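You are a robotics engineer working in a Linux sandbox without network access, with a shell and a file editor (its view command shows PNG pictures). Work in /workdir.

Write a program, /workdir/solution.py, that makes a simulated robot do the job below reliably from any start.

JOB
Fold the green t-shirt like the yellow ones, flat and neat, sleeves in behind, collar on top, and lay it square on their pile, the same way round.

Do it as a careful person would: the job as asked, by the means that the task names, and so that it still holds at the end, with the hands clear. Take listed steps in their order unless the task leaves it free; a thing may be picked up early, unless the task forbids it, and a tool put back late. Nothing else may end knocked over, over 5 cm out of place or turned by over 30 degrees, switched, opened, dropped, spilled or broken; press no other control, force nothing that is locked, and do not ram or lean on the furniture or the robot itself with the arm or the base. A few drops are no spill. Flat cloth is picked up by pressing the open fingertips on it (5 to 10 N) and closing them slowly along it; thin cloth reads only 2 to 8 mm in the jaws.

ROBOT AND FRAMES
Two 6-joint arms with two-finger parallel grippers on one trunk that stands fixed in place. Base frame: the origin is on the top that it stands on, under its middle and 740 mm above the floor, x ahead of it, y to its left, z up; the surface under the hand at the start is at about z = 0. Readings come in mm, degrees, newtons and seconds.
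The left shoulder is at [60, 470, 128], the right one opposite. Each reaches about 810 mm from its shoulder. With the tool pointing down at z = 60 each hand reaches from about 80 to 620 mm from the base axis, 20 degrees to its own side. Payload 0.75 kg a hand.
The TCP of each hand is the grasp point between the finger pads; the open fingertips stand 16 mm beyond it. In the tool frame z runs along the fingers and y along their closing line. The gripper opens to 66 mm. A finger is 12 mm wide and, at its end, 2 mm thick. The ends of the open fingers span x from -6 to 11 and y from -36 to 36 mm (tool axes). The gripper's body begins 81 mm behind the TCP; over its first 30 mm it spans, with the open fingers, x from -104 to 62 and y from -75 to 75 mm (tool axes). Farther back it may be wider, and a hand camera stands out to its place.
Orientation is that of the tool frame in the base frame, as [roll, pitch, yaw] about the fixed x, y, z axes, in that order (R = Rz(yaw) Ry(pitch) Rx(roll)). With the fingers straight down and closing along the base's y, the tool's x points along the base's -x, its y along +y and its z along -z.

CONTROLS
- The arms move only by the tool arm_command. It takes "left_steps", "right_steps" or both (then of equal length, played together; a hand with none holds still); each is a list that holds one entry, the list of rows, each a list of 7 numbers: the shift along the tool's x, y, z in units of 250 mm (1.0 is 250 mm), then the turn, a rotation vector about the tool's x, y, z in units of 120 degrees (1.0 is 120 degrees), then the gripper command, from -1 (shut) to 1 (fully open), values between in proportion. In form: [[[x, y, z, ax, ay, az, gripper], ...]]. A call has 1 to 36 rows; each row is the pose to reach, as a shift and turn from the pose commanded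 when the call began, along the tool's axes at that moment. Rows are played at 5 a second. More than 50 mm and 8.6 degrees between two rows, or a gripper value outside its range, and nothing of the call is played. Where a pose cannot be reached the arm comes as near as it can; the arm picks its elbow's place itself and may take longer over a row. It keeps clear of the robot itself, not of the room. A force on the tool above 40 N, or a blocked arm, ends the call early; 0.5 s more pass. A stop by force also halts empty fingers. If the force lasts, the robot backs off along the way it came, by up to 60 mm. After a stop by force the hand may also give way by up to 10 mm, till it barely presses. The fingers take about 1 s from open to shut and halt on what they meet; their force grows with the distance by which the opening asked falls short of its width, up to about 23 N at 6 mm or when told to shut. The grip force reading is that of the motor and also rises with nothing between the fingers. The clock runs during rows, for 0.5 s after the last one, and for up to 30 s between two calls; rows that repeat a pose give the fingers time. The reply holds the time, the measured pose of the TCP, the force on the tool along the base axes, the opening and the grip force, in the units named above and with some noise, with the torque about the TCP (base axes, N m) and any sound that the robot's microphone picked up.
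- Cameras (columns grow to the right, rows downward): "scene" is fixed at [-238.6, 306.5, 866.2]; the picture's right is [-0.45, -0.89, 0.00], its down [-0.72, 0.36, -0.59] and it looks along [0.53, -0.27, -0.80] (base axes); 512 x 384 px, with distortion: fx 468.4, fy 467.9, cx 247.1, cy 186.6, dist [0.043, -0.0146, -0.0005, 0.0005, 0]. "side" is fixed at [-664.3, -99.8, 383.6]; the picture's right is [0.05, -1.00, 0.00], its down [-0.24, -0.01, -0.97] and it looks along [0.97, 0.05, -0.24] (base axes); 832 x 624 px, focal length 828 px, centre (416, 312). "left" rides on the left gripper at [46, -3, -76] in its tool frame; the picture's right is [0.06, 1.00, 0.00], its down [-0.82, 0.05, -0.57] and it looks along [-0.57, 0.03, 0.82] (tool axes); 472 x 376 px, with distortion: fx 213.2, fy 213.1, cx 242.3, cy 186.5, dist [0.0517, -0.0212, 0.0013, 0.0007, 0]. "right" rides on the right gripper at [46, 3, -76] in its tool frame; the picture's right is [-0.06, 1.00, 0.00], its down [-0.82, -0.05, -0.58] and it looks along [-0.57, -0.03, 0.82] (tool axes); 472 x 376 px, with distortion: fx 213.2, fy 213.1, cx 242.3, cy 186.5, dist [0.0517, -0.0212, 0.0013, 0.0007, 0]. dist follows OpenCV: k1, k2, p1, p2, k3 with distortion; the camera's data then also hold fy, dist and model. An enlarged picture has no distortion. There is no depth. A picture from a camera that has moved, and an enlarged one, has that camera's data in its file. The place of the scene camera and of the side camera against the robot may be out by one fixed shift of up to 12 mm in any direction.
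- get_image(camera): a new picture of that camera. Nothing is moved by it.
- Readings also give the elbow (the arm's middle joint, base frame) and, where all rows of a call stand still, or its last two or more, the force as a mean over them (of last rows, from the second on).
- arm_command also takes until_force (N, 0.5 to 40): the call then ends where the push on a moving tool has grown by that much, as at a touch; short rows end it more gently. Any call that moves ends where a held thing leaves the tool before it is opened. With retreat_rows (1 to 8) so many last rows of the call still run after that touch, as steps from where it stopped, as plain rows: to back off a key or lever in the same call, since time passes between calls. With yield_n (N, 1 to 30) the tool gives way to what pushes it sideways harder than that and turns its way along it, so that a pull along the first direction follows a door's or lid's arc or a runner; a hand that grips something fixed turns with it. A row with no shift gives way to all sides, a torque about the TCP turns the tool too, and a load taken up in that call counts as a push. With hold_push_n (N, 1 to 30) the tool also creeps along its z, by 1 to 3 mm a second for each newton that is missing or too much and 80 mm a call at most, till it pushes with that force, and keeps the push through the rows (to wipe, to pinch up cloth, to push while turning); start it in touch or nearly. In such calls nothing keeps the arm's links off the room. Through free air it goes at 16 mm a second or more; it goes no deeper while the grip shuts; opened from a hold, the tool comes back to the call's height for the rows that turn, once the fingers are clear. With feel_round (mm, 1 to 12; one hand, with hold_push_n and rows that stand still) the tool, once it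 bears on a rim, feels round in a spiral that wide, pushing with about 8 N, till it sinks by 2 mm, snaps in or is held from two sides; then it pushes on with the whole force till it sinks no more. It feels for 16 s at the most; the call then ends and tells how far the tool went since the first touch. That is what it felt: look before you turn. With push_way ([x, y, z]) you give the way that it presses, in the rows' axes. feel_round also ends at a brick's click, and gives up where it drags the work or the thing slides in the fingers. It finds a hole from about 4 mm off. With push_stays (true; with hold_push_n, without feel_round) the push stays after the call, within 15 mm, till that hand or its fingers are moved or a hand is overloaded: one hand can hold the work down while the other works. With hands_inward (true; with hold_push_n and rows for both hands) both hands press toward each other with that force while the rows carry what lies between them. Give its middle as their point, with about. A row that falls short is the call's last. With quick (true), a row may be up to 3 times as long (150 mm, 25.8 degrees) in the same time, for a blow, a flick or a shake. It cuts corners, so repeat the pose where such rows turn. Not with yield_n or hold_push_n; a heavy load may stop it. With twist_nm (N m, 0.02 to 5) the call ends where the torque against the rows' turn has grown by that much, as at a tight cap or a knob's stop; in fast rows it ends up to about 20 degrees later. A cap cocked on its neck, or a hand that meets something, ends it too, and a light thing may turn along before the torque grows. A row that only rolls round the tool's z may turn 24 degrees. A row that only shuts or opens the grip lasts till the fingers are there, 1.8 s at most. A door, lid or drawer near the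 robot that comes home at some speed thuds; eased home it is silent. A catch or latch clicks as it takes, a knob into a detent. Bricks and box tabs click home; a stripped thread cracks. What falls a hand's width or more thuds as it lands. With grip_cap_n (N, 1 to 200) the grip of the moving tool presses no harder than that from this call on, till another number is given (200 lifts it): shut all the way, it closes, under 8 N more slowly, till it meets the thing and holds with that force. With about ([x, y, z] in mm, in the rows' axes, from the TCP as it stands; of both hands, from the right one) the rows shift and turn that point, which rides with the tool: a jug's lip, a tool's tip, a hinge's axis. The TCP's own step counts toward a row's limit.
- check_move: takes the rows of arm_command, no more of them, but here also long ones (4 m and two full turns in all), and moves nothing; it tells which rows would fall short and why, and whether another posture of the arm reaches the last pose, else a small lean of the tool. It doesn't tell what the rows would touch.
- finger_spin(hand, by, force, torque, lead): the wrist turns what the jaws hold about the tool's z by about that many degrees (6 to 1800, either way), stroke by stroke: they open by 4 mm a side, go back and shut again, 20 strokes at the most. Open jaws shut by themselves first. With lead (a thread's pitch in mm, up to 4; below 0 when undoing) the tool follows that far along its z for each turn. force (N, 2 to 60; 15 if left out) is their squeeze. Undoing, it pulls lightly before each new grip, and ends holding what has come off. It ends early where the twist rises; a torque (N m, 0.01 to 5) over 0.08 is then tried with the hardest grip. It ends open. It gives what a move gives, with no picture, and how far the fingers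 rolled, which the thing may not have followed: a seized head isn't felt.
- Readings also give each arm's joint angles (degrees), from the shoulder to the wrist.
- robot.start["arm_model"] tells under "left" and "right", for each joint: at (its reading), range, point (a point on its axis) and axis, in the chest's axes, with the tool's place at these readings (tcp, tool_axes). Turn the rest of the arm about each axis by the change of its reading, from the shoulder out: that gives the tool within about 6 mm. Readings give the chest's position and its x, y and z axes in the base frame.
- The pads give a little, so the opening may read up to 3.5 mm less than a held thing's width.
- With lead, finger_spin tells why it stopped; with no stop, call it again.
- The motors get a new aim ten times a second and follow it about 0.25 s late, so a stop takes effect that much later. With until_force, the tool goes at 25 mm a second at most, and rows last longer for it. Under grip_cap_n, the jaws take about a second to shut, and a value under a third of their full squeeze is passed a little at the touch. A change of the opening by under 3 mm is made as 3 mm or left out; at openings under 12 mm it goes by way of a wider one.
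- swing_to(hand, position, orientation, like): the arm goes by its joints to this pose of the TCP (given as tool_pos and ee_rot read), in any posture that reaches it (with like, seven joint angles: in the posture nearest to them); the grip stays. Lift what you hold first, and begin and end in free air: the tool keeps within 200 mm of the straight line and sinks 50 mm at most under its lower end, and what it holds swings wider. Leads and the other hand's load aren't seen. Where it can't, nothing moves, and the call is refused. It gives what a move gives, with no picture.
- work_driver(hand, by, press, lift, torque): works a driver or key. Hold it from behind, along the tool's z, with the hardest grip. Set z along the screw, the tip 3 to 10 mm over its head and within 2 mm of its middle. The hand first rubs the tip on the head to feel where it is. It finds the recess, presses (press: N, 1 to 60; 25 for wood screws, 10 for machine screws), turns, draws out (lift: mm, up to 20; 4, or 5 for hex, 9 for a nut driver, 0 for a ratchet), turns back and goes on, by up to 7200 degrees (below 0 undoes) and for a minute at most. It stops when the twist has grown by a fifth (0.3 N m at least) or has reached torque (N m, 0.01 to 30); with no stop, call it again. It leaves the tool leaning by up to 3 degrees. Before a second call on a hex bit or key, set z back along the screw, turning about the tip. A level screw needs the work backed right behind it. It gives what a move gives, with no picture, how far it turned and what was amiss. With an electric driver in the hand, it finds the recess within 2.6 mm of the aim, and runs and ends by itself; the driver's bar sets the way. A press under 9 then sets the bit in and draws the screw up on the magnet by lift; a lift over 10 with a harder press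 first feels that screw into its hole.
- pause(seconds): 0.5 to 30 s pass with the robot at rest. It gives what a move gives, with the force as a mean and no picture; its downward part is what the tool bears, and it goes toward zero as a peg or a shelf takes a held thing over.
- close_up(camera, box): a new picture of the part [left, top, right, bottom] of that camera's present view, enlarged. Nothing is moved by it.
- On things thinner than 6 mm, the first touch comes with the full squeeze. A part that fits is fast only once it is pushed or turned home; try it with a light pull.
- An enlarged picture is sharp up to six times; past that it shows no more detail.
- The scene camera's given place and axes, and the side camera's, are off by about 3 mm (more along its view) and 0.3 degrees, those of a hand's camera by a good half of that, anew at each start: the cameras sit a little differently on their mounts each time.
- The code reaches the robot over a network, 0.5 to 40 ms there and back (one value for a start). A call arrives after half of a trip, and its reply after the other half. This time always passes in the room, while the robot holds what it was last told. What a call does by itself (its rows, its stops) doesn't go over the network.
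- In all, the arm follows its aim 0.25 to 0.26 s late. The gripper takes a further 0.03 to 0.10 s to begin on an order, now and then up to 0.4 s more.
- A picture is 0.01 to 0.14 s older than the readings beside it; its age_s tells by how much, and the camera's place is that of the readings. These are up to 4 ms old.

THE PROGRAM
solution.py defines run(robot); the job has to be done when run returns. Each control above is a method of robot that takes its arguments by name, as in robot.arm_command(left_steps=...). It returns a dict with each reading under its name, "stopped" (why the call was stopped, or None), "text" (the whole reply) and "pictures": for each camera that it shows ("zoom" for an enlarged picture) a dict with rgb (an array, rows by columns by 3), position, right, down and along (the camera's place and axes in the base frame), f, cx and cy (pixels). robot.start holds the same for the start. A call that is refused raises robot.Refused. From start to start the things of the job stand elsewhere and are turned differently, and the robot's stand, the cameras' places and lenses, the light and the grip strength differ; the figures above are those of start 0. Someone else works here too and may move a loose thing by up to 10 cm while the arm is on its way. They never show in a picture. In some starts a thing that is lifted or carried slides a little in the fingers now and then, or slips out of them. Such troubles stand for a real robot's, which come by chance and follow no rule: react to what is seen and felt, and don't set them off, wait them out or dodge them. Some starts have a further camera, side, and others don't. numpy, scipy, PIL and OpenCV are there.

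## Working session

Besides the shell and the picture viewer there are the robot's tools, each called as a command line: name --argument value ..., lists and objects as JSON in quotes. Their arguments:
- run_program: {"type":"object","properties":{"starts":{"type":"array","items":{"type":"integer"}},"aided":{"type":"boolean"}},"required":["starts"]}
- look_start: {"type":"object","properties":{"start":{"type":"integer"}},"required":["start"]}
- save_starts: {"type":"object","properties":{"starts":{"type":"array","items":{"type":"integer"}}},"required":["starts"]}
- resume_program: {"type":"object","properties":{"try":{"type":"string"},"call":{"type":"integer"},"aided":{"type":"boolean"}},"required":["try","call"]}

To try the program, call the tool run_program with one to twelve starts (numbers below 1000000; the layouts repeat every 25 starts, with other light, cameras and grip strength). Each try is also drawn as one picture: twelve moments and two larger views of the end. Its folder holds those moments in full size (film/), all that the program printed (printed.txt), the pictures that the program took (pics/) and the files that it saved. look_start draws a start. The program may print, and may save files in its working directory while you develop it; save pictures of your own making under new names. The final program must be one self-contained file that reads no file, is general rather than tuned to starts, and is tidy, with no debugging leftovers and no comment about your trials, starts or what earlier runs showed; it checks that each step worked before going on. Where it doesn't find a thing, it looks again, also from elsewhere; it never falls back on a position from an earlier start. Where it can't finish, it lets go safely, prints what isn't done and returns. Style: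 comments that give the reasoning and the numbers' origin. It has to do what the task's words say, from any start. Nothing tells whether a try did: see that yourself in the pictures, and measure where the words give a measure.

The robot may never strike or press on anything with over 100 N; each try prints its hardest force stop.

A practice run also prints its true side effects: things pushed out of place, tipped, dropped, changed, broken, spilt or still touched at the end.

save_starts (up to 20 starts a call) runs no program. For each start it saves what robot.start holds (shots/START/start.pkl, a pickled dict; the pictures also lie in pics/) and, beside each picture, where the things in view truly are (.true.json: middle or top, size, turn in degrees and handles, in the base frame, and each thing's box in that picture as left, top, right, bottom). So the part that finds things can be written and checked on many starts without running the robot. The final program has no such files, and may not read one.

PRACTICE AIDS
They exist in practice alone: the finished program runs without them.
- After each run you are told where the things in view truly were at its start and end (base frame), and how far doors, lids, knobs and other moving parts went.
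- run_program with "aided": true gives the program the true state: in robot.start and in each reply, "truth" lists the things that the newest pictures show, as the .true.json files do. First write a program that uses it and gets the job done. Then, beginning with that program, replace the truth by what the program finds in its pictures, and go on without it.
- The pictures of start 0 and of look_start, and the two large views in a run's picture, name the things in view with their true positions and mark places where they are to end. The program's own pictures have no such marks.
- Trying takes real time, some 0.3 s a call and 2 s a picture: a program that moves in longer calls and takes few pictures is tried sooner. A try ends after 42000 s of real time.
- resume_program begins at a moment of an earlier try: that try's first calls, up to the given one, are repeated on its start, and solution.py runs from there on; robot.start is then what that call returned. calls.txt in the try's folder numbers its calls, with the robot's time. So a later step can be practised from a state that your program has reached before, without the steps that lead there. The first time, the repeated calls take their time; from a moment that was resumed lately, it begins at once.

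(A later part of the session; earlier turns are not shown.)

View /workdir/view/sheet.jpg

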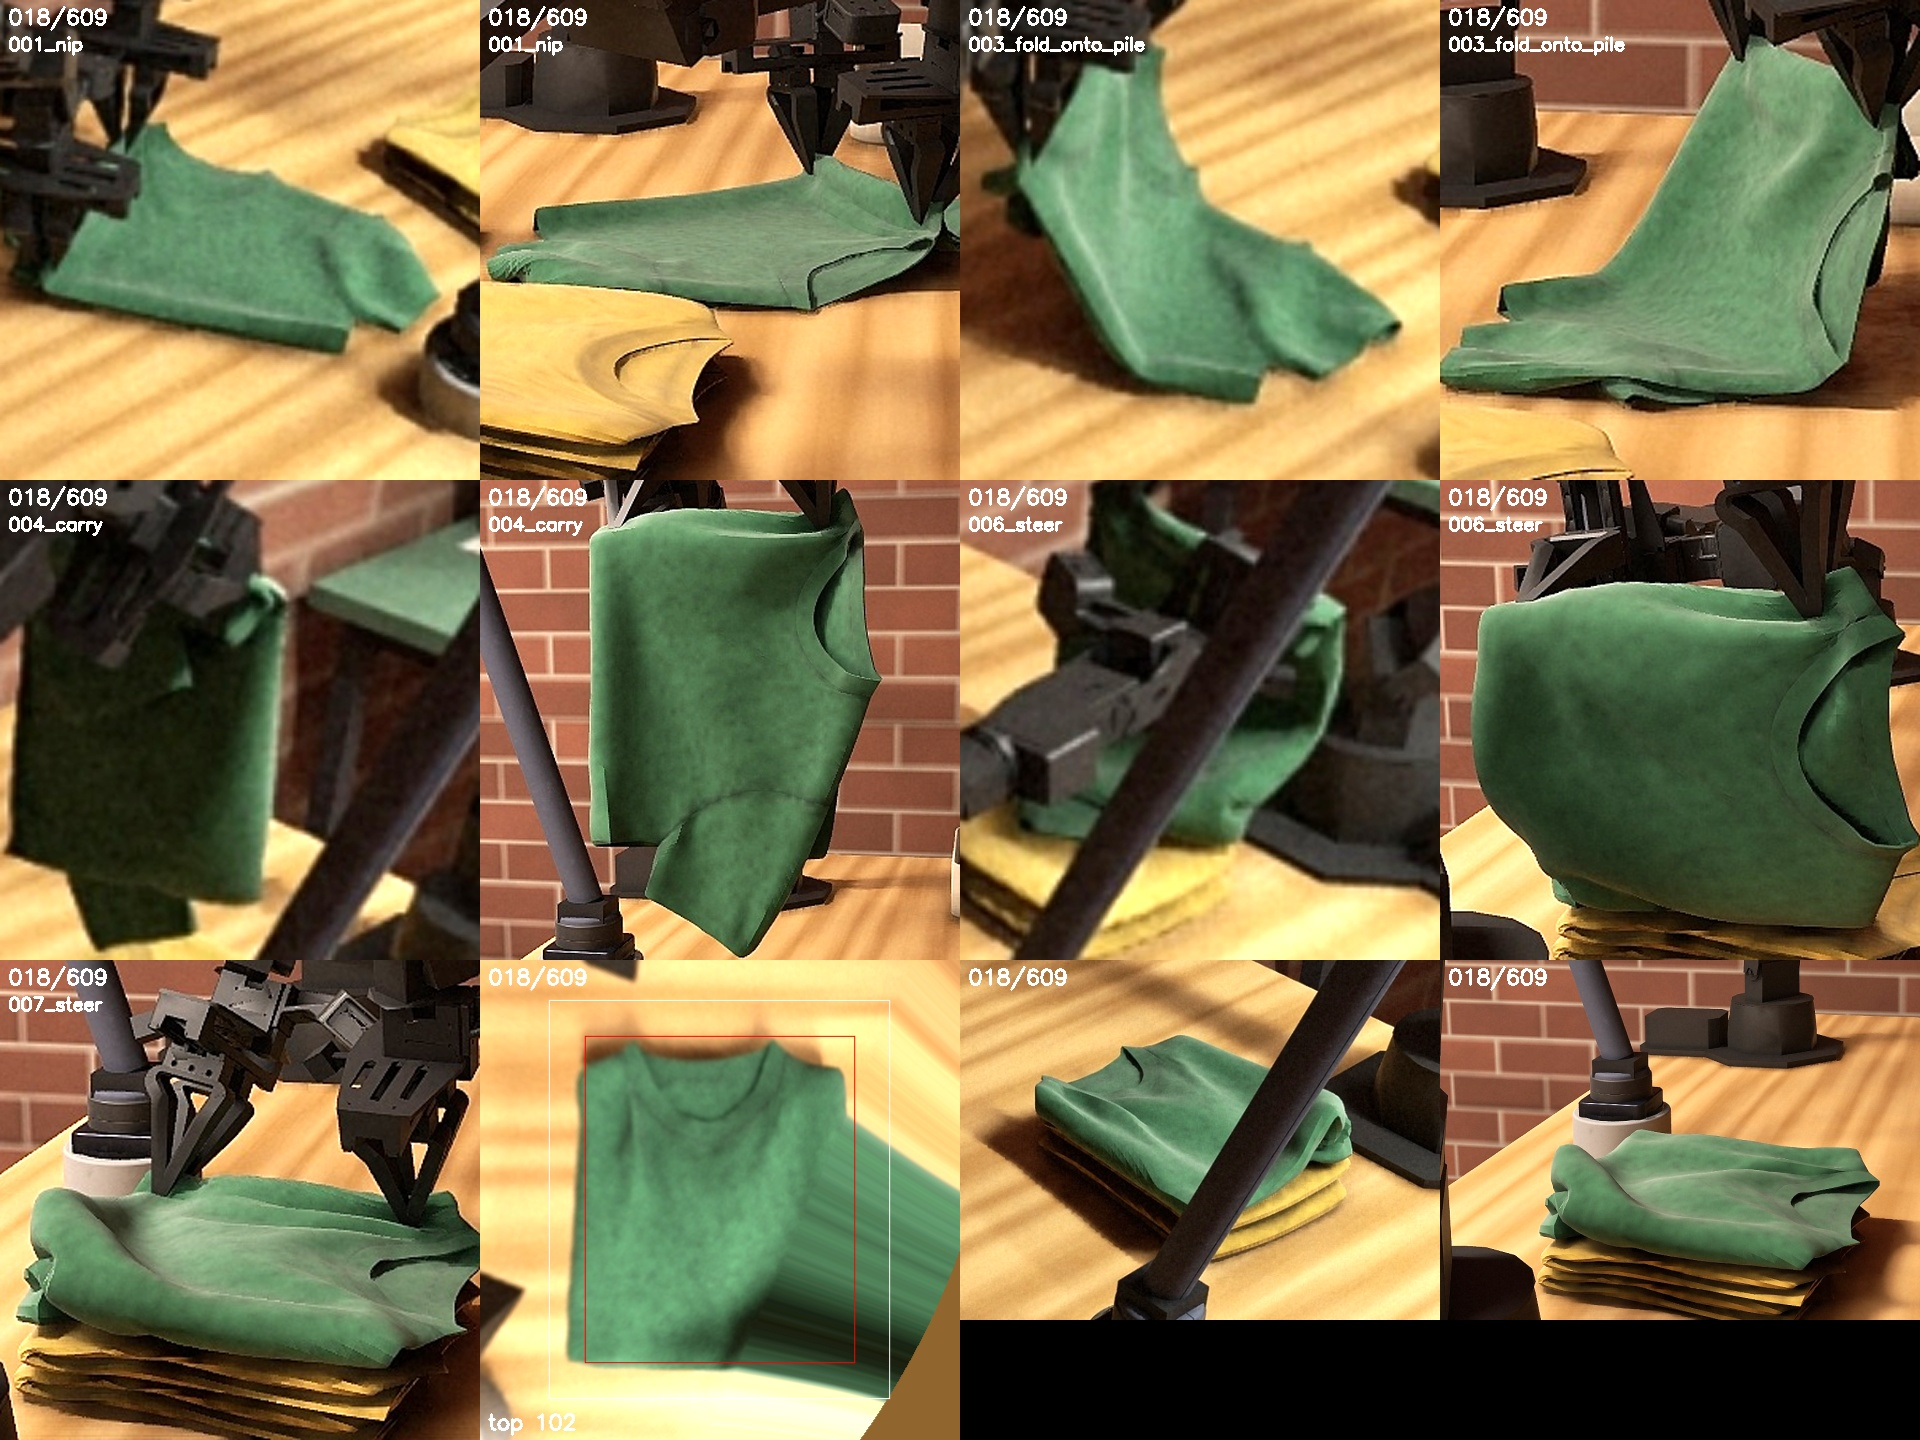

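```bash
cd /workdir && ls && wc -l src/*.py dev/*.py && cat dev/s1.py && cat dev/cfg.py
```

```text
dev
exp
old
pics
runs
shots
solution.py
src
start0
tools
view
   72 src/a_head.py
   72 src/b_kin.py
  132 src/c_arms.py
  161 src/d_view.py
  178 src/e_see.py
   94 src/f_room.py
  282 src/g_skills.py
  152 src/h_shirt.py
  334 src/i_job.py
   24 dev/aided1.py
    2 dev/cfg.py
  105 dev/hooks.py
  104 dev/s1.py
    9 dev/var1.py
   13 dev/var2.py
   13 dev/var3.py
   20 dev/var4.py
   19 dev/var5.py
   30 dev/var6.py
 1816 total
# ---- experiment: half fold first, then the sides onto the pile
P = dict(fold=206., drag=30., depth=235., how='mid', half=95., over=110., z_turn=195., shift=0., press=1., far_in=180.)
def fold_in_half(self, hem, neck):
    fold = P['fold']
    def finder(side):
        def find(mask):
            lies = [Match(mask, m.rim, m) for m in (hem, neck)]
            frame = Lie(np.mean([m.world((fold, 0)) for m in lies], 0), lies[0].turn + wrap(lies[1].turn - lies[0].turn) / 2)
            edge = min(np.median(abs(edges(mask, frame, np.arange(-20., 1, 10))[side > 0])), HEM[1] + 8)
            return frame.world((0, side * (edge - INSET))), frame.turn + 90
        return find
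    if P['how'] == 'mid':
        self.pinch({h: finder(SIDE[h]) for h in HANDS})
        span = np.clip(norm(self.arms.pose[L].tip - self.arms.pose[R].tip), 274, 299)
        visits = [(L, (fold + INSET, P['half']), REACH), (R, (385, P['half']), REACH)]
        lie = self.lay(span + TAUT, fold + P['depth'] + P['drag'], fold, P['depth'], [(435, 60), (385, 170), (250, 190), (fold - 10, 160)], visits, range(-60, -9, 5))
    else:
        self.pinch({h: neck.finder(SHOULDER_HOLD * (1, SIDE[h])) for h in HANDS})
        span = np.clip(norm(self.arms.pose[L].tip - self.arms.pose[R].tip), 274, 299) + TAUT
        path = P['path']
        over = lambda a: {h: np.array([a, SIDE[h] * span / 2]) for h in HANDS}
        visits = [(L, (fold + INSET, P['half']), REACH), (R, (385, P['half']), REACH)] + [(h, over(path[n][0])[h], LONG_REACH) for h in HANDS for n in (1, -1)]
        outline = np.array([(435, 60), (385, 170), (250, 190), (fold - 10, 160)])
        lie = self.room.place(np.vstack([outline, other_side(outline)]), visits, range(-60, -9, 5), over(path[0][0]))
        stations = [{h: at(lie.world(over(a)[h]), z) for h in HANDS} for a, z in path]
        self.carry(stations[0]); self.guide(stations[1], step=35); self.guide(*stations[2:], step=30); self.release(*HANDS)
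    return self.find_half(lie)
def find_half(self, lie):
    self.survey()
    self.views += self.look_at(L, lie.world((310, 0)), 380)
    return Match(green_mask(self.views, 8), NECK_RIM, lie)
def push_pile(self, hand, way):
    pile, arms = self.room.pile, self.arms
    toward = pile.heading - 90 * SIDE[hand]
    edge = pile.middle - (pile.width / 2 + 4 + 6) * unit(toward)
    yaw = azimuth(hand, edge) + wrap(toward - azimuth(hand, edge))
    pose = Pose(at(edge - 18 * unit(toward), 9), yaw, 18 * unit(toward))
    self.go({hand: pose.moved(z=110)})
    arms.move({hand: pose.moved(z=14)}, step=25)
    pose = pose.moved(z=-np.clip(arms.tip(hand)[2] - arms.pose[hand].tip[2], -2, 12))
    arms.move({hand: pose}, {hand: pose.moved((way + 18 + 5) * unit(toward))}, step=12)
    snap('push'); log('PUSH', arms.tip(hand), arms.pose[hand].tip)
    arms.move({hand: pose.moved((way - 5) * unit(toward))}, {hand: pose.moved((way - 5) * unit(toward), 110)}, step=30)
def steer(self, *stations, step):
    arms = self.arms
    lags = {h: np.clip(arms.tip(h) - arms.pose[h].tip, -15, 15) for h in HANDS}
    line = at(unit(heading(arms.pose[L].tip - arms.pose[R].tip)), 0)
    lags = {h: (0, 0, lags[h][2]) + line * (line @ (lags[L] + lags[R])) / 2 for h in HANDS}
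    self.guide(*({h: s[h] - lags[h] for h in HANDS} for s in stations), step=step)
def fold_onto_pile(self, neck):
    half = P['half']
    if P['shift']: self.push_pile(R, P['shift']); self.room.pile.middle = self.room.pile.middle + P['shift'] * unit(self.room.pile.heading + 90)
    keep = self.views
    pile = self.room.pile = Pile(self.look_at_pile(), self.room.pile); self.room.update([]); log('PILE NOW', vars(pile), DEV.get('pile'))
    def finder(far):
        def find(mask):
            now = Match(mask, NECK_RIM, neck)
            crease = np.median(edges(mask, Lie(now.origin, now.turn - 90), -np.arange(half - 20, half + 21, 10))[0])
            a = min(crease + P['far_in'], below_shoulder(half)[0]) if far else crease + INSET
            held[far] = a; held['crease'] = crease; log('HELD', held, brief(now))
            return now.world((a, half)), now.turn
        return find
    held = {}
    global PRESS
    PRESS *= P['press']; self.pinch({L: finder(False), R: finder(True)}, P.get('jaws', JAWS), 8.); PRESS /= P['press']
    middle = (held['crease'] + COLLAR_TIP[0]) / 2
    ends = {L: held[False] - middle - STRETCH / 2, R: held[True] - middle + STRETCH / 2}
    goal = Lie(pile.middle + 4 * unit(pile.heading), pile.heading)
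    zt = P['z_turn']
    path = P.get('lay') or [(105, 400), (78, 360), (-P['over'], zt), (-.75 * half, 168), (.15 * half, 72), (half - WAD, 24)]
    stations = [{h: at(goal.world((ends[h], b)), pile.top + z) for h in HANDS} for b, z in path]
    if P.get('probe', 1):
        self.guide({h: at(self.arms.pose[h].tip, 170) for h in HANDS}, step=40)
        gap = norm(np.array(DEV['truth']['own_corners'][0]) - self.arms.tip(R)); log('HEM GAP', gap); demand(gap < 85, f'hem not held {gap:.0f}')
    self.carry(stations[0])
    self.guide(stations[1], step=25)
    for less in range(0, 90, 6):
        with contextlib.suppress(Blocked):
            self.steer({h: p + at(less * unit(goal.turn + 90), 0) for h, p in stations[2].items()}, step=28); log('OVER', -path[2][0] - less); break
    self.steer(*stations[3:], step=26)
    self.release(*HANDS)
def inspect(self):
    pile = self.room.pile
    self.rest(*HANDS)
    self.views = self.look_at_pile()
    box = np.array([at(p, z) for p in pile.outline(35) for z in (0, 90)])
    for cam in ('scene', 'side'):
            v = self.pictures(cam)[0]; uv = v.pixels(box); b = np.clip(np.r_[uv.min(0), uv.max(0)], 0, np.tile(v.rgb.shape[1::-1], 2))
            cv2.imwrite(f'zoom_{cam}.jpg', self.robot.close_up(camera=cam, box=[int(e) for e in b])['pictures']['zoom']['rgb'][..., ::-1])
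for _f in (fold_in_half, find_half, push_pile, steer, fold_onto_pile, inspect):
    setattr(Folder, _f.__name__, _f); trace(Folder, _f.__name__, _f.__name__ in ('find_half', 'inspect'))
def run(robot):
    global SIDE_CAM
    note_truth(robot.start); spy = Spy(robot); log('P', P)
    try:
        if STATE:
            SIDE_CAM = True; spy.calls = int(re.search(r'state(\d+)', STATE).group(1)); f, args = restore(spy, STATE)
        else:
            f = Folder(spy); f.get_bearings(); args = f.spread()
        f.fold_onto_pile(f.fold_in_half(*args) if len(args) == 2 else args[0]); f.inspect()
    except Setback as e: log('FAILED', e); print(e)
    snap('end'); log('PILE', vars(f.room.pile), DEV.get('pile')); log('END', now(), time.time() - T0, DEV['truth'])
STATE = None
STATE = '/workdir/runs/017_start609/state151_fold_onto_pile.pkl'
P.update(jaws=52., far_in=172., press=1.5)
```

```bash
cd /workdir && cat src/a_head.py src/b_kin.py src/c_arms.py
```

```text
"""Fold the green t-shirt like the yellow ones and lay it on their pile.

Units: mm, degrees, base frame.
"""
import contextlib
import itertools

import cv2
import numpy as np
from scipy import ndimage, optimize, special
from scipy.spatial.transform import Rotation as Rot

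HANDS = L, R = 'left', 'right'
SIDE, OTHER = {L: 1, R: -1}, {L: R, R: L}


class Setback(Exception):
    """A step did not work; the shirt has to be looked at anew."""


class Blocked(Setback):
    """A move was not begun, because it is out of reach or its way is not free."""


def demand(condition, complaint):
    if not condition:
        raise Setback(complaint)


def unit(degrees):
    return np.array([np.cos(np.radians(degrees)), np.sin(np.radians(degrees))])


def heading(v):
    return float(np.degrees(np.arctan2(v[1], v[0])))


def wrap(degrees, period=360):
    return (degrees + period / 2) % period - period / 2


def norm(v):
    return np.linalg.norm(v, axis=-1)


def at(xy, z):
    return np.array([xy[0], xy[1], z], float)


def placed(points, origin, turn):
    """Plane points, turned about zero and then shifted to origin."""
    c, s = unit(turn)
    return np.asarray(points, float) @ np.array([[c, s], [-s, c]]) + origin


def along(points, spacing=8.):
    """Evenly spread points on a line through the given ones."""
    return np.vstack([np.linspace(a, b, int(norm(np.subtract(b, a)) / spacing) + 1, endpoint=False)
                      for a, b in zip(points, points[1:])])


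class Lie:
    """How a thing lies: the origin and heading of its own frame on the table."""

    def __init__(self, origin, turn):
        self.origin, self.turn = origin, turn

    def world(self, points):
        return placed(points, self.origin, self.turn)

    def own(self, points):
        return placed(points - self.origin, 0, -self.turn)

# ---------------------------------------------------------------- kinematics
# Lengths and joint ranges are those of robot.start["arm_model"]. The upper arm is bent, so the
# line from shoulder to elbow leans 11.3 degrees more than the shoulder joint reads.
SHOULDER = {h: np.array([60., 470. * SIDE[h], 128.]) for h in HANDS}
UPPER_ARM, FOREARM, HAND, CRANK = 305.9, 300., 200., 11.3
# The elbow is kept 20 degrees short of straight, where the arm would crawl.
JOINT_MIN = np.array([-175, -104, 22, -175, -105, -175])
JOINT_MAX = np.array([175, 70, 178, 175, 126, 175])
OPEN, FINGERTIP = 66., 16.    # full opening; how far the fingertips stand beyond the TCP


def rot_y(degrees):
    c, s = unit(degrees)
    return np.array([[c, 0, s], [0, 1, 0], [-s, 0, c]])


def rot_z(degrees):
    c, s = unit(degrees)
    return np.array([[c, -s, 0], [s, c, 0], [0, 0, 1]])


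def forward(hand, q):
    """TCP and tool axes (as columns) at the joint angles q."""
    base = rot_z(q[0])
    fore = base @ rot_y(q[1] + q[2])
    axes = fore @ rot_z(q[3]) @ rot_y(q[4]) @ rot_z(q[5])
    elbow = SHOULDER[hand] + UPPER_ARM * (base @ rot_y(q[1] + CRANK))[:, 2]
    return elbow + FOREARM * fore[:, 2] + HAND * axes[:, 2], axes


def inverse(hand, pos, axes):
    """Joint angles (elbow up) for a pose of the TCP, or None where it is out of reach."""
    wrist = pos - HAND * axes[:, 2] - SHOULDER[hand]
    out = np.hypot(wrist[0], wrist[1])
    span = np.hypot(out, wrist[2])
    if not 60 < span < UPPER_ARM + FOREARM:
        return None
    at_shoulder = np.arccos((UPPER_ARM ** 2 + span ** 2 - FOREARM ** 2) / (2 * UPPER_ARM * span))
    at_elbow = np.arccos((UPPER_ARM ** 2 + FOREARM ** 2 - span ** 2) / (2 * UPPER_ARM * FOREARM))
    q0 = heading(wrist)
    q1 = np.degrees(np.arctan2(out, wrist[2]) - at_shoulder) - CRANK
    q2 = 180 - np.degrees(at_elbow) + CRANK
    rest = (rot_z(q0) @ rot_y(q1 + q2)).T @ axes
    q3 = wrap(heading(rest[:2, 2]), 180)
    rest = rot_z(q3).T @ rest
    return np.array([q0, q1, q2, q3, heading(rest[[2, 0], 2]), heading(rest[1, [1, 0]])])


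def in_reach(q):
    """Whether these joint angles exist and keep 2 degrees off the stops."""
    return q is not None and min((q - JOINT_MIN).min(), (JOINT_MAX - q).min()) > 2


def joint_angles(hand, reading):
    """The six moving joints as forward() counts them; the left arm's rolls read mirrored."""
    q = np.array(reading[hand + '_joint angles'], float)[[0, 1, 3, 4, 5, 6]]
    q[[0, 3, 5]] *= -SIDE[hand]
    return q


def azimuth(hand, pos):
    return heading(np.subtract(pos[:2], SHOULDER[hand][:2]))


def turned(axes, rotvec_degrees):
    return cv2.Rodrigues(np.radians(np.float64(rotvec_degrees)))[0] @ axes


def tool_axes(yaw, lean=(0, 0)):
    """Fingers down and closing across the heading yaw, then leant by so many degrees to x and y."""
    return turned(rot_z(yaw) @ rot_y(180), (lean[1], -lean[0], 0))

# -------------------------------------------------------------------- moving
GRIP = 20.    # N; asked for as a force, the grip is as firm on a thin wad as on a thick one


class Pose:
    """Where a hand's fingertips are to be, its yaw and lean (see tool_axes), and its opening."""

    def __init__(self, tip, yaw, lean=(0, 0), opening=OPEN):
        self.tip, self.lean = np.array(tip, float), np.array(lean, float)
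        self.yaw, self.opening = yaw, opening

    def but(self, **changes):
        return Pose(**{**vars(self), **changes})

    def moved(self, xy=(0, 0), z=0., **changes):
        return self.but(tip=self.tip + at(xy, z), **changes)

    def toward(self, other, part):
        return Pose(**{k: v + (vars(other)[k] - v) * part for k, v in vars(self).items()})


class Arms:
    """Moves the hands through poses of the base frame and keeps track of what was commanded."""

    def __init__(self, robot):
        self.robot, self.reading = robot, robot.start
        self.offsets, self.room = {h: np.zeros(6) for h in HANDS}, None
        self.commanded = {h: self.read_pose(h) for h in HANDS}
        self.pose = {h: Pose(self.tip(h), heading(-self.commanded[h][1][:2, 0]), opening=self.width(h))
                     for h in HANDS}

    def read_pose(self, hand):
        return (np.array(self.reading[hand + '_tool_pos'], float),
                Rot.from_euler('xyz', self.reading[hand + '_ee_rot'], degrees=True).as_matrix())

    def tip(self, hand):
        """Where the fingertips truly are: the reading, corrected by the joints' offsets."""
        q = joint_angles(hand, self.reading)
        tcp, axes = forward(hand, q + self.offsets[hand])
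        return self.read_pose(hand)[0] + tcp - forward(hand, q)[0] + FINGERTIP * axes[:, 2]

    def width(self, hand):
        return self.reading[hand + '_gripper_width']

    def holds(self, hand):
        """Empty jaws shut to 0.0; the thinnest pinch of cloth reads over a millimetre."""
        return self.pose[hand].opening == 0 and self.width(hand) > 0.6

    def body(self, hand):
        return body(hand, joint_angles(hand, self.reading) + self.offsets[hand])

    def clearance(self, bodies):
        gaps = [self.room.clearance(balls) for balls in bodies.values()] if self.room else []
        return min([gap_between(*bodies.values())] + gaps)

    def joints_for(self, hand, pose, most_tilt=130):
        """Joint readings for a pose. High or far poses are reached by tilting the tool outward."""
        upright, across = tool_axes(pose.yaw, pose.lean), at(unit(azimuth(hand, pose.tip) - 90), 0)
        swing = turned(np.eye(3), 3 * across)
        axes = upright
        for _ in range(0, most_tilt + 1, 3):
            q = inverse(hand, pose.tip - FINGERTIP * axes[:, 2], axes)
            if q is not None and in_reach(q - self.offsets[hand]):
                return q - self.offsets[hand]
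            axes = swing @ axes
        return None

    def move(self, *legs, step=45.):
        """Go through the legs (hand -> Pose; 'step' -> mm a row) on straight lines, both hands at once."""
        hands = [h for h in HANDS if any(h in leg for leg in legs)]
        if not hands:
            return
        now, aims = dict(self.pose), []
        for leg in legs:
            end = {h: leg.get(h, now[h]) for h in hands}
            count = max(max(norm(end[h].tip - now[h].tip) / leg.get('step', step),
                            norm(at(end[h].lean - now[h].lean, end[h].yaw - now[h].yaw)) / 7.5)
                        for h in hands)
            count = max(int(np.ceil(count)), 1)
            aims += [{h: now[h].toward(end[h], k / count) for h in hands} for k in range(1, count + 1)]
            now = end
        rows = self.rows_for(aims)
        for first in range(0, len(rows), 36):
            self.play(rows[first:first + 36])

    def rows_for(self, aims):
        """hand -> (TCP, axes, Pose) for each row, with rows added where a step would be too long."""
        rows, last = [], dict(self.commanded)
        bodies = {h: self.body(h) for h in HANDS}
        # A hand that is already too close to something may still move away from it.
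        least = min(self.clearance(bodies) - 5, -5)
        for aim in aims:
            goal = {}
            for hand, pose in aim.items():
                q = self.joints_for(hand, pose)
                if q is None:
                    raise Blocked(f'the {hand} hand cannot reach {pose.tip.round()}')
                goal[hand], bodies[hand] = forward(hand, q), body(hand, q + self.offsets[hand])
            if self.clearance(bodies) < least:
                raise Blocked('the way of a hand is not free')
            shift = {h: goal[h][0] - last[h][0] for h in aim}
            turn = {h: Rot.from_matrix(goal[h][1] @ last[h][1].T).as_rotvec(degrees=True) for h in aim}
            count = 1 + int(max(max(norm(shift[h]) / 49.5, norm(turn[h]) / 8.5) for h in aim))
            for part in np.arange(1, count + 1) / count:
                rows.append({h: (last[h][0] + part * shift[h], turned(last[h][1], part * turn[h]), aim[h])
                             for h in aim})
            last = goal
        return rows

    def play(self, rows):
        steps = {}
        for hand in rows[0]:
            origin, frame = self.commanded[hand]
            steps[hand + '_steps'] = [[
                [*map(float, frame.T @ (pos - origin) / 250),
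                 *map(float, Rot.from_matrix(frame.T @ axes).as_rotvec(degrees=True) / 120),
                 float(np.clip(2 * pose.opening / OPEN - 1, -1, 1))]
                for pos, axes, pose in (row[hand] for row in rows)]]
        self.reading = self.robot.arm_command(**steps, grip_cap_n=GRIP)
        # Lag and friction leave a hand up to 30 mm off its aim; more than that is a row that fell short.
        short = ('out of reach' in self.reading['text']
                 or max(norm(self.read_pose(h)[0] - rows[-1][h][0]) for h in rows[0]) > 45)
        if not (self.reading['stopped'] or short):
            for hand, (pos, axes, pose) in rows[-1].items():
                self.commanded[hand], self.pose[hand] = (pos, axes), pose
            return
        reached = min(rows, key=lambda row: sum(norm(self.read_pose(h)[0] - row[h][0]) for h in row))
        for hand in reached:
            self.commanded[hand] = self.read_pose(hand)
            self.pose[hand] = reached[hand][2].but(tip=self.tip(hand))
        raise Setback(self.reading['stopped'] or 'a hand fell short of its aim')
```

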